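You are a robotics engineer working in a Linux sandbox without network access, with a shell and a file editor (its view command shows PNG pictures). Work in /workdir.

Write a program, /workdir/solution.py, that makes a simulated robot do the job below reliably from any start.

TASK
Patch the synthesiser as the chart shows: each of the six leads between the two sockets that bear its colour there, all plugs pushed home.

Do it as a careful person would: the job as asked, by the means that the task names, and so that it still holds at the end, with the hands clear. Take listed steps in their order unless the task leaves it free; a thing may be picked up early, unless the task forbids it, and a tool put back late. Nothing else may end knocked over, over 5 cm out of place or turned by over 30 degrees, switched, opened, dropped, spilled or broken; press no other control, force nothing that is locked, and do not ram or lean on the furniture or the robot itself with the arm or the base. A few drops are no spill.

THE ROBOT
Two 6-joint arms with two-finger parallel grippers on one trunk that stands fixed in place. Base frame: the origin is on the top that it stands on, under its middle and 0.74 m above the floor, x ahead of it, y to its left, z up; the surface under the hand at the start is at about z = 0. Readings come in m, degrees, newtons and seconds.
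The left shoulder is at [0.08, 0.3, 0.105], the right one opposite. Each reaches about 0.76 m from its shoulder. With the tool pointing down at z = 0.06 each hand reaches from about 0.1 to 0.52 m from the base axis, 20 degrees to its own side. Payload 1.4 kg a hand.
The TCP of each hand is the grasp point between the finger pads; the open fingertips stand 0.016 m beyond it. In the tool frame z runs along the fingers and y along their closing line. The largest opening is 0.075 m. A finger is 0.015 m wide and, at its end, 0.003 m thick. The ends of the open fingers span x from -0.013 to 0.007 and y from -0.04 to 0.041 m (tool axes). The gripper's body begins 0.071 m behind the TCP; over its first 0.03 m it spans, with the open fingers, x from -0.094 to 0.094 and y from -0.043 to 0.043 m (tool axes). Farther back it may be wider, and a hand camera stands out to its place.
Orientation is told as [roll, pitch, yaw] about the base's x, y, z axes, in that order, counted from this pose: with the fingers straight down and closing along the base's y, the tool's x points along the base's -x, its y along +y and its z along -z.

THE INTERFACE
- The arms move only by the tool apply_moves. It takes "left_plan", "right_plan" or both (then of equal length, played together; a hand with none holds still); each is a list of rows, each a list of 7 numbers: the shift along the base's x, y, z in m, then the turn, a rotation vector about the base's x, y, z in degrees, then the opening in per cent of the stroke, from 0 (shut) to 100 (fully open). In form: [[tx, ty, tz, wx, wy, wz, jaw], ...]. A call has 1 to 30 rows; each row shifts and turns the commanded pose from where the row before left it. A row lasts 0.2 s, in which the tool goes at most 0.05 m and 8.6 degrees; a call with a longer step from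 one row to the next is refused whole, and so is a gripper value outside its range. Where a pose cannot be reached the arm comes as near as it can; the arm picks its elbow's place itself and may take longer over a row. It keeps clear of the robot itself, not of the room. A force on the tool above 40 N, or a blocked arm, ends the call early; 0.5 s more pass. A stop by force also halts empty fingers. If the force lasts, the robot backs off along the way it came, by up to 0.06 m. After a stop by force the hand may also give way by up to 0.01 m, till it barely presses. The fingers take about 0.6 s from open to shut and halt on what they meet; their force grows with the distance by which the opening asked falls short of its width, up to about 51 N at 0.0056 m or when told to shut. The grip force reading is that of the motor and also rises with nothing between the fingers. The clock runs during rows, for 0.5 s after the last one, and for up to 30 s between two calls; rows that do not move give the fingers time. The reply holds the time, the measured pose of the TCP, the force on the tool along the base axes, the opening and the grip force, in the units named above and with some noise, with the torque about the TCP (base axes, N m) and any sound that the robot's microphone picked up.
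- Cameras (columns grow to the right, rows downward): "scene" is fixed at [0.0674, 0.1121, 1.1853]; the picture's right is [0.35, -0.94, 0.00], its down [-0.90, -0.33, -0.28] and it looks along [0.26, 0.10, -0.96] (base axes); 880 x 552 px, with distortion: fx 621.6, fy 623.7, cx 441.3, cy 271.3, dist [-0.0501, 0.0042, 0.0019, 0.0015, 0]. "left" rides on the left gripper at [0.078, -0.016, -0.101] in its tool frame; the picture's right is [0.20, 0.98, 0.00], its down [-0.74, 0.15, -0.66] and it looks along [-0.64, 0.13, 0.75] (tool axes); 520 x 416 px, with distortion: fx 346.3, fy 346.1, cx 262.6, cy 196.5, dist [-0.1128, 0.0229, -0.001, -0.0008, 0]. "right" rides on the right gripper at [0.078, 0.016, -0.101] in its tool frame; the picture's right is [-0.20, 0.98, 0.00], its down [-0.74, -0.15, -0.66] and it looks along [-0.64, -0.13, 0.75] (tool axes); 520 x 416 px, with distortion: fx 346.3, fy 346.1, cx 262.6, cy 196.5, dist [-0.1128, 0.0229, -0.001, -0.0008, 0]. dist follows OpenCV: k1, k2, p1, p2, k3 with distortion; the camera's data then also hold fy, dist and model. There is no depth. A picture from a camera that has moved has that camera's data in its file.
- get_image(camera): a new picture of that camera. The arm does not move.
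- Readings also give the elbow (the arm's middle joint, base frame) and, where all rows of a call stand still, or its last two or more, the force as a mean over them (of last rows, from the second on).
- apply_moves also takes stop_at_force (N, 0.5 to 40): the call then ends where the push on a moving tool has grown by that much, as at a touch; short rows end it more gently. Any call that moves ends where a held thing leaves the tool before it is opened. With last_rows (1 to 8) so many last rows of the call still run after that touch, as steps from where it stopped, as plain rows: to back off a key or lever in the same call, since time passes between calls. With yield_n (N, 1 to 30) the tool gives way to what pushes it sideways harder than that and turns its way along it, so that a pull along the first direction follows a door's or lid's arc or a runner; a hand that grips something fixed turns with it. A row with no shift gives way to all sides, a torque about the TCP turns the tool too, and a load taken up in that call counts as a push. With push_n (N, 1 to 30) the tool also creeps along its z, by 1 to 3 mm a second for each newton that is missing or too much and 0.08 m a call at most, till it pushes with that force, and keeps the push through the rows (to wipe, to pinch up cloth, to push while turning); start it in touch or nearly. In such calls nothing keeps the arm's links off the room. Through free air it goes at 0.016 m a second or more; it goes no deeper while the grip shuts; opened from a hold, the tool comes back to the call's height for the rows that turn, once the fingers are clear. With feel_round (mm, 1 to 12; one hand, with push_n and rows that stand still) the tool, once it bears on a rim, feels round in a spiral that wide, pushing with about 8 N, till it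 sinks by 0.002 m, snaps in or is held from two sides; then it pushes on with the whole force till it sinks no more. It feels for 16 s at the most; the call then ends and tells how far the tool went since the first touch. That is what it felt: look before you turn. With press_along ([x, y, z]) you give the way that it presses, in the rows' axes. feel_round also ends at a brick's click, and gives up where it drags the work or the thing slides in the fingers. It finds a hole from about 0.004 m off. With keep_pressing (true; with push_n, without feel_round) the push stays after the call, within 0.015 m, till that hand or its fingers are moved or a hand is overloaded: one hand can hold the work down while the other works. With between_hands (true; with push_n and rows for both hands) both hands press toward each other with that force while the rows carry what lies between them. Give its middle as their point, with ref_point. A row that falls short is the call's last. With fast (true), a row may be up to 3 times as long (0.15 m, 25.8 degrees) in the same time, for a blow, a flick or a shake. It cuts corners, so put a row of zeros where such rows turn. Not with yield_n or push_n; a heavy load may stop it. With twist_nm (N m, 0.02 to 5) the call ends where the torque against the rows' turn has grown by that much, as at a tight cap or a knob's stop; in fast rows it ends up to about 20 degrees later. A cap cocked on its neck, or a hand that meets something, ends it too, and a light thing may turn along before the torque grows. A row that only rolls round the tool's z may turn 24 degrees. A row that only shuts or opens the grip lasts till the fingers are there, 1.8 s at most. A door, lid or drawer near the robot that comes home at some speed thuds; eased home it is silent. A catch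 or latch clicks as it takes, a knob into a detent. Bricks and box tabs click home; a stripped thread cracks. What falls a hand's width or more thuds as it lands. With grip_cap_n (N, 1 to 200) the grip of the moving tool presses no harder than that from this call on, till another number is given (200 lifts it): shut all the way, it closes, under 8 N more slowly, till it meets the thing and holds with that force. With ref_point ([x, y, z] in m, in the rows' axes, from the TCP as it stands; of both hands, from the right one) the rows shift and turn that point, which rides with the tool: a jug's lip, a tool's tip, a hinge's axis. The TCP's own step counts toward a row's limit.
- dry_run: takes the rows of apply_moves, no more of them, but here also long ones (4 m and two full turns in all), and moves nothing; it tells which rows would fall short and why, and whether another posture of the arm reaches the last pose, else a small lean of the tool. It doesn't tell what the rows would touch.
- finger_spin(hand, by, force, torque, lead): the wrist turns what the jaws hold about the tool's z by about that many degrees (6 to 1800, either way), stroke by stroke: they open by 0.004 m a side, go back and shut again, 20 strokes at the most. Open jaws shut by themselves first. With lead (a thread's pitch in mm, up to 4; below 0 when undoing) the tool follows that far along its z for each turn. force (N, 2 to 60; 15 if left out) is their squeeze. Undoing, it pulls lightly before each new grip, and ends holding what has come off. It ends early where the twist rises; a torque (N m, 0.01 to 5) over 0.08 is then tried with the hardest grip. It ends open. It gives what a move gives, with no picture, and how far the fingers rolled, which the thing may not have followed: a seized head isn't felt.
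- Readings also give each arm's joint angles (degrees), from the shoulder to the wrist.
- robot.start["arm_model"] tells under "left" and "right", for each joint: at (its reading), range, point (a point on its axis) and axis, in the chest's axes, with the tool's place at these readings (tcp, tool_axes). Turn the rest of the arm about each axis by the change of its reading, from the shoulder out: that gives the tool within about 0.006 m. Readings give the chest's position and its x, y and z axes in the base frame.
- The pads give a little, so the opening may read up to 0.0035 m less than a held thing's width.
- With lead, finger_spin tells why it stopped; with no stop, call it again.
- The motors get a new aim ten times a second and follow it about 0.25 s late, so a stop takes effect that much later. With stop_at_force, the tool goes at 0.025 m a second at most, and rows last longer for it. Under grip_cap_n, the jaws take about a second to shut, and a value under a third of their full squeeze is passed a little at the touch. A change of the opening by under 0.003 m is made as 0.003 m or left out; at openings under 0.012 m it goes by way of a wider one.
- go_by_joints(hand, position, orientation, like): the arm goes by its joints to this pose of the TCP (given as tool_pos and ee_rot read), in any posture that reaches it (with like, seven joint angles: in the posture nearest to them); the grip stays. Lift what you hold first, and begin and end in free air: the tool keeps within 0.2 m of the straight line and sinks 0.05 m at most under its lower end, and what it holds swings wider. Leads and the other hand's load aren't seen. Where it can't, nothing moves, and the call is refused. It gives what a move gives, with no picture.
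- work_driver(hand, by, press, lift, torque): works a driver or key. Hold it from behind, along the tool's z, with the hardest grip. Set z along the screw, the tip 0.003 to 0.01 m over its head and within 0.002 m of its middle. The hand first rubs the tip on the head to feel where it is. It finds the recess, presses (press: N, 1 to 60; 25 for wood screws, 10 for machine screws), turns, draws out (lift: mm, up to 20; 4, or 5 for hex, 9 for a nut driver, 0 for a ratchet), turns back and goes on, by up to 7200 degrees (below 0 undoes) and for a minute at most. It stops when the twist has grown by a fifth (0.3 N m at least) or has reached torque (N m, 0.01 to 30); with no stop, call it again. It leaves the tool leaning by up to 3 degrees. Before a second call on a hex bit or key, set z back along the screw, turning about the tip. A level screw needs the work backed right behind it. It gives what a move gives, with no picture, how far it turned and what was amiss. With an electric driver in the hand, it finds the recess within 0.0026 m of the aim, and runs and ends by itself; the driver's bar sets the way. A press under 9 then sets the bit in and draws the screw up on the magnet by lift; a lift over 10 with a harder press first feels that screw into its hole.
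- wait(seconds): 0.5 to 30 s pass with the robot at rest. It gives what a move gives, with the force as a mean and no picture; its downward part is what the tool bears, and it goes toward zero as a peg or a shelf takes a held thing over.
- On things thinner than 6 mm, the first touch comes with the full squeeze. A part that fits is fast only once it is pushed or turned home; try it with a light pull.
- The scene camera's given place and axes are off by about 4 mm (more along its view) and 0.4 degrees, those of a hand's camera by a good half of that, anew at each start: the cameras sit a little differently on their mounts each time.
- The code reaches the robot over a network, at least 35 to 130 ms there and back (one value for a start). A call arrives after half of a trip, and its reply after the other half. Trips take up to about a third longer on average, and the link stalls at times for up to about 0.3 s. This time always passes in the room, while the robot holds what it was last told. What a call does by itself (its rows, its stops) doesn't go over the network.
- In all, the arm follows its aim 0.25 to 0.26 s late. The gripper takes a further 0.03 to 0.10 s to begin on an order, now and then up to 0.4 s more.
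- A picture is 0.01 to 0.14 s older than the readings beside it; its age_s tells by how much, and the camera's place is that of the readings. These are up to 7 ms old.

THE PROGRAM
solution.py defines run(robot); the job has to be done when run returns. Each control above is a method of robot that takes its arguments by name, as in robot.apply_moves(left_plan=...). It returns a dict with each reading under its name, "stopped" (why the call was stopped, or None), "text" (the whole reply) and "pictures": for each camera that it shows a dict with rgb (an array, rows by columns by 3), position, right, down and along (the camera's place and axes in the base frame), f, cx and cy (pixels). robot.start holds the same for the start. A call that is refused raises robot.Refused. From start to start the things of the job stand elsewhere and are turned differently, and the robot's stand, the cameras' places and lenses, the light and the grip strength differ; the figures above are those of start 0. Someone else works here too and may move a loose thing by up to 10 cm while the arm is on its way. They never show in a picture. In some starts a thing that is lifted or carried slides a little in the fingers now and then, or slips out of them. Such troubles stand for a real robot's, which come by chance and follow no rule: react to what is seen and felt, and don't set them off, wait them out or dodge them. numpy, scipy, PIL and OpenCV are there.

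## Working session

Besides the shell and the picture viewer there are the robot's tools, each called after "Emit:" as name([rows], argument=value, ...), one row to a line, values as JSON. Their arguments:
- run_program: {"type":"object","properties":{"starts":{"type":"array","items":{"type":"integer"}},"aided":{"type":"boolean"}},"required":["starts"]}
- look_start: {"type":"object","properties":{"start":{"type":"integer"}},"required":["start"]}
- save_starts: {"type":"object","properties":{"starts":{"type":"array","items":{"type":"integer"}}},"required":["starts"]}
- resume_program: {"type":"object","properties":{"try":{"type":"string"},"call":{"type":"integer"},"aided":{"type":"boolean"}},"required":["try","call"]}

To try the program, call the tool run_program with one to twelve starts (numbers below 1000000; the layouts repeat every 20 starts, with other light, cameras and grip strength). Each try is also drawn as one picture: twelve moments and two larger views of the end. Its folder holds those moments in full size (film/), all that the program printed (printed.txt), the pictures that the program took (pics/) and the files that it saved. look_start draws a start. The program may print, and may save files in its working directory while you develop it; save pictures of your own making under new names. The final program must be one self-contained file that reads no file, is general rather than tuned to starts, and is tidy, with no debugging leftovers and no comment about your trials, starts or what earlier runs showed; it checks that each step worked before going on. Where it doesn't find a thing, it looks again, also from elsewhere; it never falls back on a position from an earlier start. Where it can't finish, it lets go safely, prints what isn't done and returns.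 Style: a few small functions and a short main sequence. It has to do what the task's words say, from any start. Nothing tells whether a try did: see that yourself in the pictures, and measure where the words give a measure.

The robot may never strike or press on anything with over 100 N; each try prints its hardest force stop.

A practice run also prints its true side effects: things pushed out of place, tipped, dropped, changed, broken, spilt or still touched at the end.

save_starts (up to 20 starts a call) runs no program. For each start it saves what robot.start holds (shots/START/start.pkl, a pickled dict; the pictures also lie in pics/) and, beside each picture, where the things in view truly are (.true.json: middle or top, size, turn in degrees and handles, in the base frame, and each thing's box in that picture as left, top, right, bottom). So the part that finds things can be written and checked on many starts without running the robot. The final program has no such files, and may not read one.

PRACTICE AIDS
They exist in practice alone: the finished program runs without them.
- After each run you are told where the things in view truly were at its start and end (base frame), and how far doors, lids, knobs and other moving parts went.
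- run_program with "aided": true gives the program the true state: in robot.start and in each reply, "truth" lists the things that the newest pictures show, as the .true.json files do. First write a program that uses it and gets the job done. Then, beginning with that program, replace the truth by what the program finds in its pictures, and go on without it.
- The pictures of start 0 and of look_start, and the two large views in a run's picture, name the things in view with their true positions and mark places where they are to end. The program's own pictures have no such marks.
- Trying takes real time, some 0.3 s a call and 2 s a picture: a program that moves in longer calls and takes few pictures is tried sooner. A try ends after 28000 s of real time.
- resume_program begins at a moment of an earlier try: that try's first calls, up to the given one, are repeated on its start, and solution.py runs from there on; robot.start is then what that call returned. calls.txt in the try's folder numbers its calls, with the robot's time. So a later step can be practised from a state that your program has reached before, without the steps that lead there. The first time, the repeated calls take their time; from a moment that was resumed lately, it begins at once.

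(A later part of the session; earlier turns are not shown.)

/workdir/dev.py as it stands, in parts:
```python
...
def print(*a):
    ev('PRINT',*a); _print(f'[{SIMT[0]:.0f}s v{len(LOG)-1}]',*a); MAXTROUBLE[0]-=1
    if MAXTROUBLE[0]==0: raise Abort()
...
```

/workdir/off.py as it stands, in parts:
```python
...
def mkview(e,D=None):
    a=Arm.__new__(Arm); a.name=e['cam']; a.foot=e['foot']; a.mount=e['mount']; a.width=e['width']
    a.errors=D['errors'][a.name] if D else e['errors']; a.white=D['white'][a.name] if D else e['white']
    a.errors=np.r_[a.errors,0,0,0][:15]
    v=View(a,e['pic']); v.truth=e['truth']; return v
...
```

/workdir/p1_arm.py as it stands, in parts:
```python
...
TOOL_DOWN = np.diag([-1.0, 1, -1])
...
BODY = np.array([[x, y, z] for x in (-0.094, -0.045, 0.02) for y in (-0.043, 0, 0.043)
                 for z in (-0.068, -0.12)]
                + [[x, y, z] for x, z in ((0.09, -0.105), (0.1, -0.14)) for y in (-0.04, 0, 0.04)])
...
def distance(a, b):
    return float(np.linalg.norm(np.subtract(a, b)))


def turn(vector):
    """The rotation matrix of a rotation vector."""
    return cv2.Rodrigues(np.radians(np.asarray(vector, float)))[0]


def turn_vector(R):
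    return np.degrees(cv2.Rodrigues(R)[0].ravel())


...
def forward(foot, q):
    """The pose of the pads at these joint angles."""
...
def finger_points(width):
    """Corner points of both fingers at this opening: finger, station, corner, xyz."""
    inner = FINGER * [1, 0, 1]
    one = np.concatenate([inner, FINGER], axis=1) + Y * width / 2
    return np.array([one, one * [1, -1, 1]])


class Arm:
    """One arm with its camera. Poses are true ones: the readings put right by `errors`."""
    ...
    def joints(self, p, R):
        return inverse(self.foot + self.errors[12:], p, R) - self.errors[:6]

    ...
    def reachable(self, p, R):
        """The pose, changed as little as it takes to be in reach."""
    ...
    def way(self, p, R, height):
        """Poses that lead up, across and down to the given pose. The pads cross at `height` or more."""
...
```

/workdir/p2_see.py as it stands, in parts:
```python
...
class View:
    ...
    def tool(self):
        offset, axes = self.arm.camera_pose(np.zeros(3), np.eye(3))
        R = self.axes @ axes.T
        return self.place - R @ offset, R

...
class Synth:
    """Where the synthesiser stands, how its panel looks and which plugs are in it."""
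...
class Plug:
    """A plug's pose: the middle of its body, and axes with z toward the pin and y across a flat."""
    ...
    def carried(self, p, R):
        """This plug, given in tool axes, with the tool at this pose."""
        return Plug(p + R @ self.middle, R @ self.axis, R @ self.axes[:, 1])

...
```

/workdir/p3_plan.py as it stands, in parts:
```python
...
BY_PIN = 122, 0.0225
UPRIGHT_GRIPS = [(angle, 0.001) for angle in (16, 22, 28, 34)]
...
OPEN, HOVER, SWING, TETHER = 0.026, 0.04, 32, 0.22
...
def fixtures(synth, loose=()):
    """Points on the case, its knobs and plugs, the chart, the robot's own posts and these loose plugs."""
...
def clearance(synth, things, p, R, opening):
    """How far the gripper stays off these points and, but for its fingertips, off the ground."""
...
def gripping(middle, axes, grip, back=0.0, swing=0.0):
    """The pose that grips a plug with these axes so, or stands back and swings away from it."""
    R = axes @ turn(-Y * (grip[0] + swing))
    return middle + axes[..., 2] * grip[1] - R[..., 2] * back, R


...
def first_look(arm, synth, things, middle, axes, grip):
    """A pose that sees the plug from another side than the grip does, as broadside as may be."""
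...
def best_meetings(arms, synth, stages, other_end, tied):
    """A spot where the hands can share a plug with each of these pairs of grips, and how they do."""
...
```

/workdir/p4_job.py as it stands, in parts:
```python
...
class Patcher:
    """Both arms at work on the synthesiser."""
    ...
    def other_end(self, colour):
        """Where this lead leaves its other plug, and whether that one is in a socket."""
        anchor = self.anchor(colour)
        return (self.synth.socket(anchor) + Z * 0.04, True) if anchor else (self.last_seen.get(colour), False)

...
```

View /workdir/tmp/s.png

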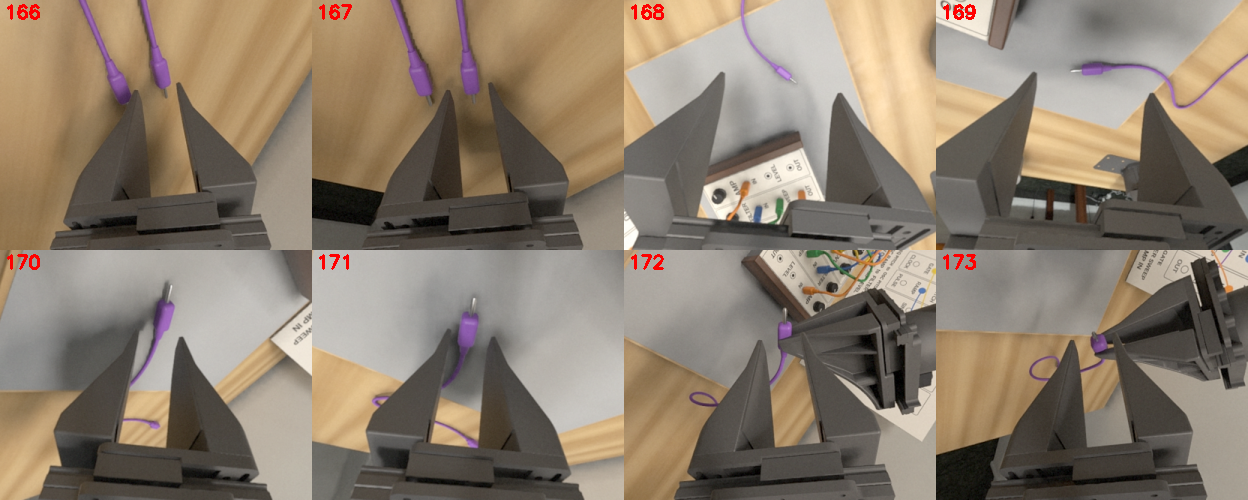

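```bash
cd /workdir && cat p3_plan.py
```

```text
# Grips: the angle from the fingers to the plug, and the pads' place along the plug.
BY_PIN = 122, 0.0225
UPRIGHT_GRIPS = [(angle, 0.001) for angle in (16, 22, 28, 34)]
BODY_GRIPS = [(angle, -0.002) for angle in (30, 45, 60, 70, 80, 90, 100, -30, -45, -55, -65, -75)]
PIN_GRIPS = [(angle, 0.022) for angle in (114, 122, 130)]
CARRY_GRIPS = [(sign * angle, -0.002) for sign in (1, -1) for angle in range(45, 136, 15)]
PARTING_GRIPS = [(122, 0.024), (105, 0.026), (-100, 0.024), (-115, 0.024), (65, -0.028), (-55, -0.028)]
OPEN, HOVER, SWING, TETHER = 0.026, 0.04, 32, 0.22
TOUCH, PUSH, PULL, STIFFNESS = 14, 19, -10, 750          # newtons, and the arm's newtons per metre
# Ways to work a plug while it is pushed, step by step as (tilt, twist).
STRAIGHT = [(0, 0)]
ROCKING = [(tilt, 0) for tilt in np.interp(range(30), (1, 3, 8, 15, 24, 29), (0, 5, -7.5, 10, -12.5, 0))]
SEATING = [(4, 0), (0, 0), (-4, 0), (0, 0)]
TWISTING = [(0, twist) for twist in (15, -15, 30, -30, 30, -30, 0)]          # squeezes out a lead caught under it
POSTS = ((0, 0, 0.06, 0.4), (0.06, 0.3, 0.07, 0.17), (0.06, -0.3, 0.07, 0.17))          # x, y, radius, height
LAYING_SPOTS = [(-0.13, y) for y in np.arange(-0.24, 0.25, 0.04)] + list(
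    itertools.product((-0.08, -0.04, 0, 0.04), (-0.29, -0.25, -0.21, 0.21, 0.25, 0.29)))
ATTITUDES = Rotation.random(12000, random_state=0).as_matrix()
MEETING_SPOTS = np.array(list(itertools.product((0.2, 0.25, 0.3, 0.35), np.arange(-0.1, 0.36, 0.05),
                                                (0.17, 0.22, 0.26, 0.3))))


def cheapest(plans):
    """The best of these plans, each a tuple that begins with its cost."""
    return min(plans, key=lambda plan: plan[0], default=(np.inf, None))


def fixtures(synth, loose=()):
    """Points on the case, its knobs and plugs, the chart, the robot's own posts and these loose plugs."""
    top = np.array([[x, y, 0] for x in np.linspace(*CASE[:, 0], 18) for y in np.linspace(*CASE[:, 1], 31)])
    rim = top[(top[:, :2] == CASE[:, None]).any((0, 2))]
    knobs = [ring(KNOB_TOP, 0, 0.012) + socket_place(column, 0) * Y + KNOB_X * X for column in range(COLUMNS)]
    plugs = [ring(z, 0, radius) + socket_place(*socket) for socket in synth.plugged
             for z, radius in ((0.012, 0.007), (0.024, 0.007), (0.04, 0.003))]
    chart = [CHART_FOOT + CHART_UP * up + Y * y for up in np.arange(0, 0.3, 0.03) for y in np.arange(-0.26, 0.27, 0.04)]
    posts = [ring(z, 0, radius) + [x, y, 0] for x, y, radius, height in POSTS for z in np.arange(height, 0, -0.04)]
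    return np.concatenate([synth.point(np.concatenate([rim, rim - 0.025 * Z, *knobs, *plugs, chart])), *posts,
                           *(part for plug in loose for part in plug.parts())])


def clearance(synth, things, p, R, opening):
    """How far the gripper stays off these points and, but for its fingertips, off the ground."""
    x, y, z = ((things - p) @ R).T
    back, front, thickness = (np.interp(-z, -FINGER[:, 0, 2], a) for a in (*FINGER[:, :, 0].T, FINGER[:, 0, 1]))
    solids = ([back - x, x - front, abs(y) - opening / 2 - thickness, z - 0.004, -0.085 - z],
              [-0.094 - x, x - 0.02, abs(y) - 0.043, z + 0.068, -0.2 - z],
              [-x, x - 0.1, abs(y) - 0.04, z + 0.1, -0.15 - z])
    outline = p + np.concatenate([BODY, finger_points(opening)[:, 1:].reshape(-1, 3)]) @ R.T
    return min(*(np.max(sides, axis=0).min() for sides in solids), (outline[:, 2] - synth.ground(outline)).min())


def risk(arm, synth, things, poses, opening):
    """0 for poses well in reach and clear of things, more near the limits, infinite beyond them."""
    slack = min(arm.slack(*pose) for pose in poses)
    gap = min(clearance(synth, things, *pose, opening) for pose in poses) if slack > 2 else 0
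    if gap < 0.002:
        return np.inf
    return max(0, 1 - slack / 8) + 2 * max(0, 1 - gap / 0.012)


def gripping(middle, axes, grip, back=0.0, swing=0.0):
    """The pose that grips a plug with these axes so, or stands back and swings away from it."""
    R = axes @ turn(-Y * (grip[0] + swing))
    return middle + axes[..., 2] * grip[1] - R[..., 2] * back, R


def from_above(plug, grip, lean=0):
    """The axes of a lying plug for a hand that takes it from above, leaning sideways."""
    return frame(plug.axis, turn(plug.axis * lean) @ Z * np.sign(grip[0]))


def first_look(arm, synth, things, middle, axes, grip):
    """A pose that sees the plug from another side than the grip does, as broadside as may be."""
    plans = []
    for swing, lean in ((0, 0), (-SWING, 0), (SWING, 0), (0, -30), (0, 30), (-20, 0), (20, 0)):
        pose = gripping(middle, axes @ turn(Z * lean), grip, HOVER, swing)
        sight = unit(middle - arm.camera_pose(*pose)[0])
        cost = risk(arm, synth, things, [pose], OPEN) + abs(sight @ axes[:, 2]) - np.hypot(swing, lean) / 15
        plans.append((cost, pose))
    return arm.reachable(*cheapest(plans)[1])


def picks(arm, synth, things, plug, grips):
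    """The ways to take a lying plug with one of these grips as (cost, grip, lean), best first."""
    found = []
    for grip, lean in itertools.product(grips, (0, -12, 12, -24, 24)):
        poses = [gripping(plug.middle, from_above(plug, grip, lean), grip, back) for back in (0, HOVER)]
        slant = (np.degrees(np.arccos(-poses[0][1][2, 2])) / 50) ** 2
        missed = sum(max(0, 2 - np.linalg.norm(turn_vector(poses[0][1] @ R.T)) / 15)
                     for p, R in arm.misses if distance(p, poses[0][0]) < 0.02)
        cost = risk(arm, synth, things, poses, OPEN) + slant + missed + (lean / 20) ** 2 + 0.2 * (grip[0] < 0)
        found.append((cost, grip, lean))
    return sorted(pick for pick in found if pick[0] < np.inf)


def best_pick(arms, synth, things, plug):
    """The best way to take a plug for plugging in, by its body with the left hand or by its pin with the right."""
    left, right = arms
    plans = [(cost, left, *way) for cost, *way in picks(left, synth, things, plug, BODY_GRIPS)]
    plans += [(cost + 6 * abs(plug.axis[2]), right, *way)
              for cost, *way in picks(right, synth, things, plug, PIN_GRIPS)]
    return cheapest(plans)


def crowd(plug, others):
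    """The pair that this plug makes with its nearest neighbour, or None if it lies free."""
    if isinstance(plug, Pair):
        return plug
    gap, other = cheapest((distance(plug.middle, other.middle), other) for other in others)
    if gap > 0.03:
        return None
    flat = plug.axes[:, 1]
    return Pair(plug.middle + flat * PAIR_HALF * np.sign(flat @ (other.middle - plug.middle)), plug.axis)


def laying_places(left, synth, other_end, tied, taken):
    """How a plug may lie for the left hand to take, its lead drawn out behind it, as (cost, plug)."""
    things, places = fixtures(synth), []
    for x, y in LAYING_SPOTS:
        spot = synth.point(np.array([x, y, 0])) * [1, 1, 0] + Z * (BOARD_Z + PLUG_HALF)
        span = distance(spot, other_end)
        crowding = sum(distance(spot, at) < 0.07 for at in taken)
        cost = 10 * abs(span - 0.2) + 100 * tied * max(0, span - TETHER) + 3 * crowding
        for swing in (0, -40, 40, -80, 80):
            plug = Plug(spot, heading(bearing(spot - other_end) + swing))
            taking = cheapest(picks(left, synth, things, plug, BODY_GRIPS[2::3]))[0]
            places.append((cost + abs(swing) / 60 + taking, plug))
    return [place for place in places if place[0] < np.inf]


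def best_place(arm, synth, places, grip):
    """The pose at which a hand with this grip best lets go of a plug, and its cost."""
    things, dip, plans = fixtures(synth), max(0, 60 - abs(grip[0])), []
    for cost, place in places:
        plug = place.moved(Z * PIN_TIP * np.sin(np.radians(dip)), 0, dip)
        poses = [gripping(plug.middle, from_above(plug, grip), grip, back) for back in (0, HOVER)]
        plans.append((cost + min(risk(arm, synth, things, poses, OPEN), 20), poses[0]))
    return cheapest(plans)


def best_ferry(arms, synth, things, plug, places):
    """The best way to take a plug so as to move it to one of these places: (cost, arm, grip, lean)."""
    return cheapest((cost + best_place(arm, synth, places, grip)[0], arm, grip, lean)
                    for arm in arms for cost, grip, lean in picks(arm, synth, things, plug, CARRY_GRIPS)[:8])


def meeting(arms, synth, spot, grips, other_end, tied):
    """The best way for the hands to share a plug at this spot: its cost and the plug's axes for each of them."""
    axes = np.concatenate([np.stack([ATTITUDES, ATTITUDES @ turn(Z * roll)], 1) for roll in (90, -90)])
    cost = np.zeros(len(axes))
    for i, grip in enumerate(grips):
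        fingers = axes[:, i] @ turn(-Y * grip[0])[:, 2]
        likely = (fingers[:, 2] < 0.2) & (fingers @ arms[i].outward(spot) > 0.15)
        axes, cost = axes[likely], cost[likely]
    stances = [[(0, 0), (HOVER / 2, 0), (HOVER, swing)] if swing else [(0, 0)]
               for swing in (SWING * (grips[0] in UPRIGHT_GRIPS), -SWING)]
    for i, (arm, grip) in enumerate(zip(arms, grips)):
        slack = np.min([arm.slack(*gripping(spot, axes[:, i], grip, *stance)) for stance in stances[i]], axis=0)
        axes, cost = axes[slack > 4], (cost + 2 * np.maximum(0, 1 - slack / 16))[slack > 4]
    for i, grip in enumerate(grips):
        for stance in stances[i]:
            p, R = gripping(spot, axes[:, i], grip, *stance)
            outline = p[:, None] + np.r_[BODY, [-HAND]] @ R.swapaxes(1, 2)
            cost += 50 * synth.intrusion(outline).max(1)
    span = np.linalg.norm(spot - 0.04 * axes[:, 0, :, 2] - other_end, axis=1)
    cost += 4 * span + (60 if tied else 10) * np.maximum(0, span - TETHER)
    return (cost.min(), dict(zip(arms, axes[cost.argmin()]))) if len(cost) else (np.inf, None)


def best_meetings(arms, synth, stages, other_end, tied):
    """A spot where the hands can share a plug with each of these pairs of grips, and how they do."""
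    plans = []
    for spot in sorted(MEETING_SPOTS, key=lambda spot: distance(spot[:2], other_end[:2]))[:72]:
        costs, ways = zip(*(meeting(arms, synth, spot, grips, other_end, tied) for grips in stages))
        plans.append((sum(costs), spot, ways))
    cost, *plan = cheapest(plans)
    if cost == np.inf:
        raise Trouble("the hands cannot meet")
    return plan


def push_axes(arm, synth, held, socket):
    """The tool's axes that hold the plug square over this socket, with room to push, rock and see it."""
    things, target, plans = fixtures(synth), synth.socket(socket), []
    for swing in range(-90, 91, 15):
        R = frame(-synth.axes[:, 2], turn(Z * swing) @ -arm.outward(target)) @ turn(-Y * held.angle())
        poses = [(target + Z * z - R @ held.tip, R) for z in (-0.014, 0.015, 0.045)]
        room = min(arm.slack(target - Z * (PUSH / STIFFNESS + 0.01) - tilted @ held.tip, tilted)
                   for tilted in (R @ turn(Y * tilt) for tilt in (-6, 6)))
        sight = np.linspace(target, arm.camera_pose(*poses[1])[0], 20)[:13, :2]
        hidden = sum(max(0, 2 - np.linalg.norm(sight - synth.socket(other)[:2], axis=1).min() / 0.01)
                     for other in synth.plugged)
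        plans.append((risk(arm, synth, things, poses, 0.022) + max(0, 1 - room / 2) + hidden + (swing / 60) ** 2, R))
    cost, R = cheapest(plans)
    if cost == np.inf:
        raise Trouble("the socket is out of reach")
    return R


def upright_grip(arm, synth, sockets):
    """The grip most in line with the fingers that brings these sockets into reach."""
    for grip in UPRIGHT_GRIPS:
        with suppress(Trouble):
            for socket in sockets:
                push_axes(arm, synth, in_fingers(grip), socket)
            return grip
    raise Trouble("a socket is out of reach")


def work_order(leads):
    """The leads' colours from the far rows to the near ones, so that plugs do not hide empty sockets."""
    def hidden(order):
        return sum((column, row + 1) in leads[earlier]
                   for earlier, later in itertools.combinations(order, 2) for column, row in leads[later])

    by_rows = sorted(leads, key=lambda colour: sum(row for _, row in leads[colour]))
    return min(itertools.permutations(by_rows), key=hidden)


def route(synth, sockets, lying):
    """A lead's sockets in the order of work, and the side (1 is left) on which its second plug is to wait.

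    That plug needs slack to lie flat on the board, so the first socket has to be near that side."""
    side = np.sign(synth.local(lying)[1])
    if max(socket_place(*socket)[1] * side for socket in sockets) < 0:
        side = -side
    return sorted(sockets, key=lambda socket: -socket_place(*socket)[1] * side), side
```

```bash
cd /workdir && cat p1_arm.py; grep -h "other arm" runs/052_start1[39]/ev.txt | sed 's/stopped in row.*measured one//' | cut -c1-300; grep -h "other arm" runs/061_start237/ev.txt | sed 's/stopped in row.*measured one//' | cut -c1-300
```

```text
"""Patch the synthesiser as its chart shows.

The hand cameras find the socket grid, which also serves to calibrate both arms, and read the
chart. Each plug is picked up as it lies. The right hand then holds it by its pin while the left
one takes it in line with its fingers, steers the pin into the socket by sight and rocks it home.
Lengths are in metres and angles in degrees; a pose is a position and a rotation matrix.
"""
import itertools
from contextlib import suppress

import cv2
import numpy as np
from scipy.interpolate import interp1d
from scipy.optimize import least_squares
from scipy.spatial.transform import Rotation, Slerp

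X, Y, Z = np.eye(3)

# The arm. Its joints: base, shoulder, elbow, wrist pitch, wrist swing, wrist roll.
UPPER_ARM, FOREARM, WRIST = 0.264, np.array([0.245, 0, 0.06]), 0.074
PADS = 0.012 * Z                                  # the point that holds a plug, seen from the TCP
HAND = np.array([0.044, 0, 0.1663]) + PADS
TOOL_AHEAD = np.array([[0, 0, 1.0], [0, 1, 0], [-1, 0, 0]])
TOOL_DOWN = np.diag([-1.0, 1, -1])
LOWEST = np.array([-130, -60, -58, -87, -87, -117.0])
HIGHEST = np.array([130, 110, 51, 87, 87, 117.0])
STROKE = 0.075
# Outlines in tool axes, from the pads: a finger as (x, thickness, z), then body and camera.
FINGER = np.array([[[-0.004, 0.003, 0.004], [0.007, 0.003, 0.004]],
                   [[-0.026, 0.009, -0.026], [0.010, 0.009, -0.026]],
                   [[-0.045, 0.024, -0.060], [0.013, 0.024, -0.060]],
                   [[-0.045, 0.026, -0.085], [0.016, 0.026, -0.085]]])
BODY = np.array([[x, y, z] for x in (-0.094, -0.045, 0.02) for y in (-0.043, 0, 0.043)
                 for z in (-0.068, -0.12)]
                + [[x, y, z] for x, z in ((0.09, -0.105), (0.1, -0.14)) for y in (-0.04, 0, 0.04)])

# Ways to bring a pose into reach as (shift outward, lean outward, swing), the least first.
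EASINGS = sorted(itertools.product((0, 0.03, -0.03, 0.06, -0.06, 0.1), range(-40, 80, 2), (0, -8, 8, -16, 16, -30, 30)),
                 key=lambda easing: np.abs(easing) @ (2500, 1, 2))


class Trouble(Exception):
    """A step did not work out."""


def unit(v):
    return np.asarray(v, float) / np.linalg.norm(v)


def distance(a, b):
    return float(np.linalg.norm(np.subtract(a, b)))


def turn(vector):
    """The rotation matrix of a rotation vector."""
    return cv2.Rodrigues(np.radians(np.asarray(vector, float)))[0]


def turn_vector(R):
    return np.degrees(cv2.Rodrigues(R)[0].ravel())


def frame(z, x):
    """Axes with z as given and x as near to the given one as can be."""
    z = unit(z)
    x = unit(x - z * np.dot(x, z))
    return np.column_stack([x, np.cross(z, x), z])


def heading(degrees, dip=0.0):
    a, d = np.radians(degrees), np.radians(dip)
    return np.array([np.cos(a) * np.cos(d), np.sin(a) * np.cos(d), -np.sin(d)])


def bearing(v):
    return np.degrees(np.arctan2(v[1], v[0]))


def paced(path, step):
    """Poses along a path, one for each row. They slow down toward its end, so that the hand does not shake there."""
    places, turns = np.array([p for p, _ in path]), Rotation.from_matrix([R for _, R in path])
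    lengths = np.maximum(np.linalg.norm(np.diff(places, axis=0), axis=1) / step,
                         np.degrees((turns[1:] * turns[:-1].inv()).magnitude()) / 6)
    marks = np.cumsum(np.r_[0, lengths + 1e-6])
    stops = marks[-1] - np.cumsum(np.minimum(1, 0.13 * np.arange(marks[-1] + 9)))
    stops = stops[stops > 0][::-1]
    return zip(interp1d(marks, places, axis=0)(stops), Slerp(marks, turns)(stops).as_matrix())


def forward(foot, q):
    """The pose of the pads at these joint angles."""
    base = turn(q[0] * Z)
    upper, fore, wrist = (base @ turn(a * Y) for a in np.cumsum(q[1:4]))
    R = wrist @ turn(q[4] * Z) @ turn(q[5] * X) @ TOOL_AHEAD
    links = 0.02 * base[:, 0] + UPPER_ARM * upper[:, 2] + fore @ FOREARM + WRIST * wrist[:, 0]
    return foot + links + R @ HAND, R


def inverse(foot, p, R):
    """The joint angles for one or many poses of the pads; NaN beyond the arm's length."""
    x, y, z = np.moveaxis(p - R @ HAND - foot, -1, 0)
    base, (mx, my, mz) = np.arctan2(y, x), (R @ TOOL_AHEAD.T).T.swapaxes(0, 1)
    ahead, aside = np.cos(base) * mx + np.sin(base) * my, np.cos(base) * my - np.sin(base) * mx
    pitch = np.arctan2(-mz[0], ahead[0])
    pitch = pitch + 2 * np.pi * (pitch < -2)
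    u, v = np.hypot(x, y) - 0.02 - WRIST * np.cos(pitch), z + WRIST * np.sin(pitch)
    d, a, b = np.hypot(u, v), UPPER_ARM, np.linalg.norm(FOREARM)
    with np.errstate(invalid="ignore"):
        shoulder = np.arctan2(u, v) - np.arccos((a * a + d * d - b * b) / (2 * a * d))
        elbow = np.arccos((d * d - a * a - b * b) / (2 * a * b)) - np.arctan2(FOREARM[0], FOREARM[2])
        return np.degrees([base, shoulder, elbow, pitch - shoulder - elbow,
                           np.arcsin(aside[0]), np.arctan2(-aside[2], aside[1])]).T


def snapped(text):
    return "snap" in text


def finger_points(width):
    """Corner points of both fingers at this opening: finger, station, corner, xyz."""
    inner = FINGER * [1, 0, 1]
    one = np.concatenate([inner, FINGER], axis=1) + Y * width / 2
    return np.array([one, one * [1, -1, 1]])


class Arm:
    """One arm with its camera. Poses are true ones: the readings put right by `errors`."""

    def __init__(self, robot, name, room):
        self.robot, self.name, self.room = robot, name, room
        start = robot.start
        base_joint = start["arm_model"][name]["point"][0]
        self.foot = np.add(start["chest position"], np.multiply(base_joint, [1, 1, 0]))
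        self.errors = np.zeros(15)       # of the joints' zeros, the camera's turn and place, and the foot's place
        self.white = np.ones(3)          # the colour of the panel in this camera
        self.opening, self.hold = STROKE, None
        self.misses = []                 # poses at which taking a plug has failed
        self.note(start)
        self.first = self.aim = p, R = self.read
        camera = start["pictures"][name]
        self.mount = R.T @ (camera["position"] - p), R.T @ camera_axes(camera)

    def note(self, reply):
        roll, pitch, yaw = reply[self.name + "_ee_rot"]
        R = turn(yaw * Z) @ turn(pitch * Y) @ turn(roll * X) @ TOOL_DOWN
        self.read = reply[self.name + "_tool_pos"] + R @ PADS, R
        self.width, self.force = reply[self.name + "_grip_width"], reply[self.name + "_ft_force"]

    def pose_at(self, q):
        return forward(self.foot + self.errors[12:], q + self.errors[:6])

    def joints(self, p, R):
        return inverse(self.foot + self.errors[12:], p, R) - self.errors[:6]

    def true_pose(self, read=None):
        return self.pose_at(inverse(self.foot, *(read or self.read)))

    def camera_pose(self, p, R):
        return p + R @ (self.mount[0] + self.errors[9:12]), R @ turn(self.errors[6:9]) @ self.mount[1]

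    def slack(self, p, R):
        """How far the nearest joint is from its limit at this pose. A stretched elbow has little to give."""
        q = self.joints(p, R)
        return np.nan_to_num(np.minimum((q - LOWEST) / [1, 1, 2, 1, 1, 1], HIGHEST - q).min(-1), nan=-90)

    def outward(self, p):
        return unit((p - self.foot) * [1, 1, 0])

    def reachable(self, p, R):
        """The pose, changed as little as it takes to be in reach."""
        out = self.outward(p)
        for shift, lean, swing in EASINGS:
            pose = p + out * shift, turn(swing * Z) @ turn(lean * np.cross(out, Z)) @ R
            if self.slack(*pose) > 2:
                return pose
        raise Trouble(f"the {self.name} hand cannot reach {np.round(p, 3)}")

    def follow(self, poses, step=0.035, **options):
        """Go straight from pose to pose, as far as the joints allow, in rows of `step`; gives the replies' text."""
        rows, (p0, R0) = [], self.aim
        for pose in paced([self.true_pose(self.aim), *poses], step):
            if self.slack(*pose) < -10:
                raise Trouble(f"the {self.name} hand cannot reach {np.round(pose[0], 3)}")
            p1, R1 = forward(self.foot, np.clip(self.joints(*pose), LOWEST, HIGHEST))
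            shift, twist = p1 - R1 @ PADS - p0 + R0 @ PADS, turn_vector(R1 @ R0.T)
            count = 1 + int(max(np.linalg.norm(shift) / 0.045, np.linalg.norm(twist) / 8))
            rows += [np.r_[shift, twist] / count] * count
            p0, R0 = p1, R1
        self.aim = p0, R0
        return "".join(self.send(rows[i:i + 30], **options) for i in range(0, len(rows), 30))

    def send(self, rows, **options):
        plan = [[*map(float, row), 100 * self.opening / STROKE] for row in rows]
        reply = self.robot.apply_moves(**{self.name + "_plan": plan}, **options)
        self.note(reply)
        if reply["stopped"] or "out of reach" in reply["text"]:
            self.aim = self.read
            if not snapped(reply["text"]):          # the jolt of a plug that snaps home may end the call
                raise Trouble(f"the {self.name} arm stopped short")
        return reply["text"]

    def grip(self, opening, squeeze=200):
        self.opening = opening
        self.send([np.zeros(6)], grip_cap_n=squeeze)

    def shift(self, by, step=0.02):
        """Move the aim by this much, whatever the hand touches."""
        p, R = self.true_pose(self.aim)
        return self.follow([(p + by, R)], step)

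    def lift(self, by):
        """Stop pressing and rise this far from where the hand is."""
        self.follow([(self.true_pose()[0] + Z * by, self.true_pose(self.aim)[1])], 0.02)

    def go(self, p, R, step=0.02):
        """Go from free air straight to a nearby pose, making up for the arm's sag."""
        self.aim = self.read
        self.follow([(p, R)], step)

    def way(self, p, R, height):
        """Poses that lead up, across and down to the given pose. The pads cross at `height` or more."""
        def aloft(p, R):
            return p + Z * max(0, height - p[2], self.room.intrusion(p + BODY @ R.T).max())

        p0, R0 = self.true_pose()
        q0, q1 = self.joints(p0, R0), self.joints(*self.reachable(p, R))
        top0, top1 = aloft(p0, R0), aloft(p, R)
        radii = [distance(a[:2], self.foot[:2]) for a in (p0, p)]
        bearings = [bearing(a - self.foot) for a in (p0, p)]
        poses = [(p0 + (top0 - p0) * k, R0) for k in (0.25, 0.5, 1) if top0[2] > p0[2] + 0.002]
        count = 1 + int(max(distance(top0, top1) / 0.035, np.abs(q1 - q0).max() / 7))
        for k in np.linspace(0, 1, count + 1)[1:]:
            radius, angle, z = (np.interp(k, (0, 1), pair) for pair in (radii, bearings, (top0[2], top1[2])))
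            axes = self.pose_at(q0 + (q1 - q0) * k)[1]
            poses.append((aloft(np.r_[(self.foot + radius * heading(angle))[:2], z], axes), axes))
        poses += [(top1 + (p - top1) * k, R) for k in (0.5, 0.75, 1) if top1[2] > p[2]]
        return [self.reachable(*pose) for pose in poses]

    def travel(self, p, R, height=0.16):
        self.aim = self.read
        self.follow(self.way(p, R, height))

    def view_pose(self, eye, target, camera_side=None):
        """The pose that puts the camera near `eye` with `target` in sight beyond the fingers."""
        sight = unit([0, -0.22, 1])

        def misfit(q):
            place, axes = self.camera_pose(*self.pose_at(q))
            return np.r_[(place - eye) * 4, (axes @ sight - unit(target - place)) * 5,
                         (q[5] - (camera_side or 0)) * (0.02 if camera_side else 0.002)]

        guess = [np.clip(bearing(eye - self.foot), -90, 90), 0, 0, 50, 0, camera_side or 0]
        return self.pose_at(least_squares(misfit, guess, bounds=(LOWEST + 7, HIGHEST - 7), max_nfev=30).x)

    def look(self):
        return View(self, self.robot.get_image(camera=self.name)["pictures"][self.name])


def camera_axes(camera):
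    left, _, right = np.linalg.svd(np.column_stack([camera["right"], camera["down"], camera["along"]]))
    return left @ right

1158/2184 c591 v154   ! '] [0.1902, 0.494, 0.2567] [13.6, -38.8, 40.8] [-0.5, 0.3, -1.4] [0.2153, 0.4278, 0.2882] [93.5, 25.4, -20.4] [-1.6, -3.5, -1.1]
1051/1939 c524 v135   ! None ['right hand out of reach, approached as far as the arm can: row 4 (row 4: the arm would meet the other arm; short by 0.024 m and 2.0 degrees)']
1582/2992 c697 v173   ! '] [0.2671, 0.0038, 0.2809] [-78.5, -31.7, 77.5] [1.2, -1.2, 0.6] [0.2815, -0.0155, 0.2312] [31.7, -12.7, -37.4] [-2.8, -1.4, 0.6]
```

```bash
cd /workdir && cat > e70.py <<'EOF'
import pickle,glob,sys,types
src=''.join(open(f).read() for f in('p1_arm.py','p2_see.py','p3_plan.py','p4_job.py'))
import __main__; exec(src)
np.set_printoptions(precision=3,suppress=True,linewidth=200)
def load(run):
    D=pickle.load(open(f'runs/{run}/state.pkl','rb')); out={}
    for c,b in D['state'].items():
        S=pickle.loads(b); j=Patcher.__new__(Patcher); j.left,j.right=j.arms=Arm.__new__(Arm),Arm.__new__(Arm)
        for a,d in zip(j.arms,S['arms']): a.__dict__.update(d)
        j.synth=Synth(None); j.synth.__dict__.update(S['synth']); j.synth.map=D['map']; j.__dict__.update(S['job']); j.left.room=j.right.room=j.synth
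        out[c]=j,S
    return out
g=np.linspace(0,1,7)
def box(x,y,z): return np.array([[x[0]+(x[1]-x[0])*a,y[0]+(y[1]-y[0])*b,z[0]+(z[1]-z[0])*c] for a in g for b in g for c in g if min(a,b,c)==0 or max(a,b,c)==1])
DENSE=np.concatenate([box((-0.094,0.02),(-0.043,0.043),(-0.2,-0.068)),box((0,0.1),(-0.04,0.04),(-0.15,-0.1)),finger_points(OPEN).reshape(-1,3)])
class Flat:
    def ground(s,p): return -9
def setpose(a,p,R): a.read=a.aim=forward(a.foot,a.joints(p,R))
if __name__=='__main__':
  for run in sys.argv[1:]:
    for c,(j,S) in load(run).items():
        if 'socket' in S: continue
        col=S['colour']; oe,tied=j.other_end(col)
        if oe is None: oe=np.array([0.45,-0.3,0])
        for hold in ((100,-0.002),(-75,-0.002),(45,-0.002)):
            up=UPRIGHT_GRIPS[0]; stages=[(hold,BY_PIN),(up,BY_PIN)]
            try: spot,ways=best_meetings(j.arms,j.synth,stages,oe,tied)
            except Trouble: continue
            setpose(j.right,*gripping(spot,ways[0][j.right],BY_PIN))
            path=j.right.way(*gripping(spot,ways[1][j.right],BY_PIN),0.16)
            p,R=first_look(j.left,j.synth,fixtures(j.synth),spot,ways[1][j.left],up)
            res=[]
            for back in (0.04,0.08,0.12):
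                P,Q=j.left.reachable(p-R[:,2]*back,R)
                res.append(f"{min(clearance(Flat(),P+DENSE@Q.T,*pose,0.002) for pose in path)*1000:.0f}({np.linalg.norm(turn_vector(Q@R.T)):.0f},{distance(P,p-R[:,2]*back)*1000:.0f})")
            print(run[-3:],c,hold[0],spot,*res,flush=True)
EOF
time timeout 280 python3 e70.py 061_start237
```

```text
237 34 100 [ 0.35 -0.1   0.17] 51(0,0) 61(0,0) 85(0,0)
237 34 -75 [ 0.35 -0.1   0.17] 51(0,0) 71(0,0) 86(0,0)
237 34 45 [ 0.35 -0.1   0.17] 51(0,0) 80(0,0) 109(0,0)
237 90 100 [0.35 0.15 0.22] 51(0,0) 70(0,0) 87(0,0)
237 90 -75 [0.35 0.15 0.22] 38(0,0) 47(0,0) 53(0,0)
237 90 45 [0.35 0.15 0.22] 51(0,0) 80(0,0) 97(0,0)
237 155 100 [0.3  0.2  0.22] 51(16,0) 60(30,30) 95(30,60)
237 155 -75 [0.25 0.15 0.22] 6(0,0) 6(16,0) 13(21,30)
237 155 45 [0.3  0.25 0.22] 49(16,0) 61(30,30) 102(17,100)
237 216 100 [0.35 0.15 0.22] 47(0,0) 79(0,0) 109(0,0)
237 216 -75 [0.3  0.15 0.22] 33(0,0) 40(0,0) 46(8,0)
237 216 45 [0.35 0.15 0.22] 51(0,0) 80(0,0) 97(0,0)
237 275 100 [ 0.35 -0.1   0.17] 11(0,0) 25(0,0) 51(0,0)
237 275 -75 [ 0.3  -0.1   0.17] 50(0,0) 80(0,0) 107(0,0)
237 275 45 [ 0.35 -0.1   0.17] 45(0,0) 51(0,0) 78(0,0)
237 325 100 [0.35 0.05 0.22] 48(0,0) 80(0,0) 90(0,0)
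237 325 -75 [0.35 0.05 0.22] 36(0,0) 46(0,0) 51(0,0)
237 325 45 [0.35 0.05 0.22] 51(0,0) 80(0,0) 101(0,0)
237 382 100 [0.25 0.15 0.22] 51(0,0) 71(17,0) 65(8,60)
237 382 -75 [0.25 0.15 0.22] 30(0,0) 31(17,0) 27(8,60)
237 382 45 [0.25 0.15 0.22] 51(0,0) 76(17,0) 63(8,60)
237 439 100 [0.3  0.1  0.22] 49(0,0) 80(0,0) 112(16,0)
237 439 -75 [0.3  0.1  0.22] 36(0,0) 46(0,0) 51(16,0)
237 439 45 [0.3  0.1  0.22] 51(0,0) 80(0,0) 112(16,0)
237 447 100 [0.3  0.1  0.22] 49(0,0) 80(0,0) 112(16,0)
237 447 -75 [0.3  0.1  0.22] 36(0,0) 46(0,0) 51(16,0)
237 447 45 [0.3  0.1  0.22] 51(0,0) 80(0,0) 112(16,0)
237 532 100 [ 0.3  -0.1   0.17] -20(0,0) -3(0,0) -3(0,0)
237 532 -75 [ 0.25 -0.05  0.22] 32(0,0) 37(0,0) 44(0,0)
237 532 45 [ 0.25 -0.05  0.22] 28(0,0) 36(0,0) 52(0,0)
237 590 100 [0.35 0.05 0.22] 48(0,0) 80(0,0) 90(0,0)
237 590 -75 [0.35 0.05 0.22] 36(0,0) 46(0,0) 51(0,0)
237 590 45 [0.35 0.05 0.22] 51(0,0) 80(0,0) 101(0,0)
237 649 100 [ 0.35 -0.1   0.22] -3(0,0) 13(0,0) 22(0,0)
237 649 -75 [ 0.3  -0.1   0.26] 35(0,0) 39(0,0) 69(0,0)
237 649 45 [ 0.35 -0.1   0.22] 51(0,0) 80(0,0) 109(0,0)
237 704 100 [ 0.35 -0.1   0.22] 15(0,0) 27(0,0) 42(0,0)
237 704 -75 [ 0.35 -0.05  0.22] 38(0,0) 47(0,0) 51(0,0)
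237 704 45 [ 0.35 -0.1   0.22] 51(0,0) 80(0,0) 109(0,0)
237 766 100 [0.35 0.05 0.22] 48(0,0) 80(0,0) 90(0,0)
237 766 -75 [0.35 0.05 0.22] 46(0,0) 61(0,0) 68(0,0)
237 766 45 [0.35 0.05 0.22] 51(0,0) 80(0,0) 101(0,0)
real	2m6.217s
user	1m51.669s
sys	0m14.699s
```

```bash
cd /workdir && cat > e71.py <<'EOF'
from e70 import *
import e70
globals().update({k:v for k,v in vars(e70).items() if not k.startswith('__')})
SP=np.r_[BODY,finger_points(OPEN).reshape(-1,3)]
def gap(path,pose,pts): return min(clearance(Flat(),pose[0]+pts@pose[1].T,*s,OPEN) for s in path)*1000
for run in sys.argv[1:]:
    for c,(j,S) in load(run).items():
        if 'socket' in S: continue
        col=S['colour']; oe,tied=j.other_end(col)
        if oe is None: oe=np.array([0.45,-0.3,0])
        for hold in ((100,-0.002),(-75,-0.002)):
            up=UPRIGHT_GRIPS[0]; stages=[(hold,BY_PIN),(up,BY_PIN)]
            try: spot,ways=best_meetings(j.arms,j.synth,stages,oe,tied)
            except Trouble: continue
            r1=gripping(spot,ways[0][j.right],BY_PIN); setpose(j.right,*r1)
            setpose(j.left,*j.left.reachable(*gripping(spot,ways[0][j.left],hold,0.08)))
            path=j.right.way(*gripping(spot,ways[1][j.right],BY_PIN),0.16)
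            p,R=first_look(j.left,j.synth,fixtures(j.synth),spot,ways[1][j.left],up)
            w=j.left.reachable(p-R[:,2]*0.04,R)
            lp=j.left.way(*w,0.16); rest=np.array([0.22,0.45,0.22]),turn(Z*45)@turn(-Y*30)@TOOL_DOWN
            rp=j.left.way(*rest,0.16); setpose(j.left,*rest); bp=j.left.way(*w,0.16)
            print(run[-3:],c,hold[0],spot,f"giver {gap(path,w,DENSE):.0f}/{gap(path,w,SP):.0f} taker {gap(lp,r1,DENSE):.0f}/{gap(lp,r1,SP):.0f} to rest {gap(rp,r1,DENSE):.0f} back {gap(bp,path[-1],DENSE):.0f}",flush=True)
EOF
sed -i 's/^import __main__; exec(src)/exec(src)/' e70.py
cat >> e70.py <<'EOF'
EOF
python3 - <<'EOF'
s=open('/workdir/e71.py').read().replace("from e70 import *\nimport e70\nglobals().update({k:v for k,v in vars(e70).items() if not k.startswith('__')})\n","exec(open('/workdir/e70.py').read().split(\"if __name__\")[0])\n")
open('/workdir/e71.py','w').write(s)
EOF
(timeout 200 python3 e71.py 061_start237 > tmp/a.txt 2>&1 &  timeout 200 python3 e71.py 061_start216 > tmp/b.txt 2>&1; wait); cat tmp/a.txt tmp/b.txt
```

```text
237 34 100 [ 0.35 -0.1   0.17] giver 39/39 taker 35/35 to rest 68 back 59
237 34 -75 [ 0.35 -0.1   0.17] giver 45/45 taker 52/52 to rest 81 back 59
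237 90 100 [0.35 0.15 0.22] giver 40/40 taker 39/39 to rest 56 back 59
237 90 -75 [0.35 0.15 0.22] giver 38/38 taker 41/41 to rest 66 back 59
237 155 100 [0.3  0.2  0.22] giver 44/44 taker 47/47 to rest 40 back 60
237 155 -75 [0.25 0.15 0.22] giver 6/6 taker 9/9 to rest 57 back 46
237 216 100 [0.35 0.15 0.22] giver 44/44 taker 45/46 to rest 45 back 59
237 216 -75 [0.3  0.15 0.22] giver 33/33 taker 32/32 to rest 61 back 58
237 275 100 [ 0.35 -0.1   0.17] giver 11/13 taker 2/3 to rest 67 back 59
237 275 -75 [ 0.3  -0.1   0.17] giver 45/45 taker 49/49 to rest 36 back 56
237 325 100 [0.35 0.05 0.22] giver 36/36 taker 41/41 to rest 60 back 59
237 325 -75 [0.35 0.05 0.22] giver 36/36 taker 39/39 to rest 78 back 59
237 382 100 [0.25 0.15 0.22] giver 45/45 taker 41/41 to rest 46 back 54
237 382 -75 [0.25 0.15 0.22] giver 30/30 taker 27/27 to rest 57 back 54
237 439 100 [0.3  0.1  0.22] giver 45/45 taker 45/46 to rest 49 back 59
237 439 -75 [0.3  0.1  0.22] giver 36/36 taker 39/39 to rest 71 back 59
237 447 100 [0.3  0.1  0.22] giver 45/45 taker 45/46 to rest 49 back 59
237 447 -75 [0.3  0.1  0.22] giver 36/36 taker 39/39 to rest 71 back 59
237 532 100 [ 0.3  -0.1   0.17] giver -20/-20 taker -22/-21 to rest 71 back 56
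237 532 -75 [ 0.25 -0.05  0.22] giver 32/32 taker 32/32 to rest 77 back 61
237 590 100 [0.35 0.05 0.22] giver 36/36 taker 41/41 to rest 60 back 59
237 590 -75 [0.35 0.05 0.22] giver 36/36 taker 39/39 to rest 78 back 59
237 649 100 [ 0.35 -0.1   0.22] giver -3/-0 taker -13/-13 to rest 69 back 59
237 649 -75 [ 0.3  -0.1   0.26] giver 35/35 taker 25/25 to rest 84 back 56
237 704 100 [ 0.35 -0.1   0.22] giver 15/15 taker 5/12 to rest 69 back 59
237 704 -75 [ 0.35 -0.05  0.22] giver 38/38 taker 34/34 to rest 81 back 59
237 766 100 [0.35 0.05 0.22] giver 36/36 taker 41/41 to rest 60 back 59
237 766 -75 [0.35 0.05 0.22] giver 45/45 taker 46/48 to rest 76 back 59
216 34 100 [ 0.35 -0.1   0.17] giver 35/35 taker 30/30 to rest 69 back 59
216 34 -75 [ 0.35 -0.1   0.22] giver -6/-6 taker -18/-18 to rest 79 back 59
216 81 100 [0.35 0.05 0.22] giver 40/40 taker 44/44 to rest 55 back 59
216 81 -75 [0.35 0.05 0.22] giver 36/36 taker 39/39 to rest 78 back 59
216 90 100 [0.35 0.05 0.22] giver 40/40 taker 44/44 to rest 55 back 59
216 90 -75 [0.35 0.05 0.22] giver 36/36 taker 39/39 to rest 78 back 59
216 170 100 [0.3  0.15 0.22] giver 45/45 taker 45/45 to rest 39 back 59
216 170 -75 [0.3  0.15 0.22] giver 42/42 taker 48/48 to rest 62 back 59
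216 226 100 [0.35 0.05 0.22] giver 40/40 taker 44/44 to rest 55 back 59
216 226 -75 [0.35 0.05 0.22] giver 36/36 taker 39/39 to rest 78 back 59
216 293 100 [ 0.35 -0.1   0.22] giver -3/-0 taker -13/-13 to rest 69 back 59
216 293 -75 [ 0.25 -0.1   0.17] giver 31/31 taker 31/31 to rest 49 back 61
216 363 100 [0.35 0.   0.22] giver 43/43 taker 37/37 to rest 62 back 59
216 363 -75 [0.35 0.   0.22] giver 33/33 taker 34/34 to rest 84 back 59
216 434 100 [0.25 0.15 0.22] giver 45/45 taker 40/40 to rest 47 back 54
216 434 -75 [0.25 0.15 0.22] giver 30/30 taker 27/27 to rest 57 back 54
216 510 100 [0.3  0.05 0.22] giver 42/42 taker 43/43 to rest 56 back 59
216 510 -75 [0.35 0.05 0.22] giver 36/36 taker 39/39 to rest 78 back 59
216 587 100 [ 0.25 -0.1   0.22] giver 19/19 taker 22/27 to rest 63 back 61
216 587 -75 [ 0.25 -0.05  0.22] giver 47/48 taker 38/38 to rest 78 back 61
216 810 100 [ 0.25 -0.05  0.22] giver 30/30 taker 25/26 to rest 67 back 61
216 810 -75 [ 0.25 -0.05  0.22] giver 47/48 taker 38/38 to rest 78 back 61
216 890 100 [0.35 0.   0.22] giver 39/39 taker 35/35 to rest 62 back 59
216 890 -75 [0.35 0.   0.22] giver 33/33 taker 30/34 to rest 84 back 59
216 911 100 [0.35 0.   0.22] giver 39/39 taker 35/35 to rest 62 back 59
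216 911 -75 [0.35 0.   0.22] giver 33/33 taker 30/34 to rest 84 back 59
216 982 100 [ 0.35 -0.1   0.22] giver -3/-0 taker -13/-13 to rest 69 back 59
216 982 -75 [ 0.3  -0.1   0.22] giver 29/29 taker 23/23 to rest 82 back 53
216 994 100 [ 0.35 -0.1   0.22] giver 15/15 taker 5/12 to rest 69 back 59
216 994 -75 [ 0.35 -0.05  0.22] giver 33/33 taker 30/34 to rest 83 back 59
216 1082 100 [0.35 0.   0.22] giver 39/39 taker 35/35 to rest 62 back 59
216 1082 -75 [0.35 0.   0.22] giver 38/38 taker 38/38 to rest 82 back 59
```

```bash
cd /workdir && cat > e72.py <<'EOF'
exec(open('/workdir/off.py').read())
import pickle
for run in sys.argv[1:]:
    D=pickle.load(open(f'runs/{run}/log.pkl','rb')); A=[];B=[]; last=None
    for i,e in enumerate(D['log']):
        if 'held' not in e: last=None; continue
        if not e['located']: continue
        e2=dict(e); e2['pic']={**e['pic'],'rgb':np.zeros((416,520,3),np.uint8)}
        v=mkview(e2); raw=v.place,v.axes; h=Plug(e['held'][0],e['held'][1][:,2])
        def tip(p,a):
            v.place,v.axes=p,a; return h.carried(*v.tool()).tip
        t=tip(*e['pose'])
        if last: A.append(tip(*raw)-t); B.append(tip(raw[0]+last[0],last[1]@raw[1])-t)
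        last=e['pose'][0]-raw[0],e['pose'][1]@raw[1].T
    for n,a in(('raw',A),('carry',B)):
        a=np.array(a)*1000; print(run,n,len(a),'xy',np.percentile(np.hypot(a[:,0],a[:,1]),[50,90,100]).round(1),'z',np.percentile(abs(a[:,2]),[50,90,100]).round(1))
EOF
python3 e72.py 061_start216 055_start216 061_start208 061_start226
```

```text
061_start216 raw 109 xy [2.6 3.7 4.3] z [0.8 1.7 2.3]
061_start216 carry 109 xy [0.5 1.4 2.2] z [0.3 1.1 2.8]
055_start216 raw 134 xy [1.6 2.2 2.9] z [0.5 0.9 1.6]
055_start216 carry 134 xy [0.4 1.2 2.9] z [0.2 0.9 1.6]
061_start208 raw 81 xy [2.8 3.3 4. ] z [0.7 1.7 2.2]
061_start208 carry 81 xy [0.3 0.8 1.7] z [0.1 0.8 1.7]
061_start226 raw 50 xy [2.5 3.8 4.1] z [0.6 0.9 1.2]
061_start226 carry 50 xy [0.3 0.8 1.3] z [0.1 0.4 0.7]
```

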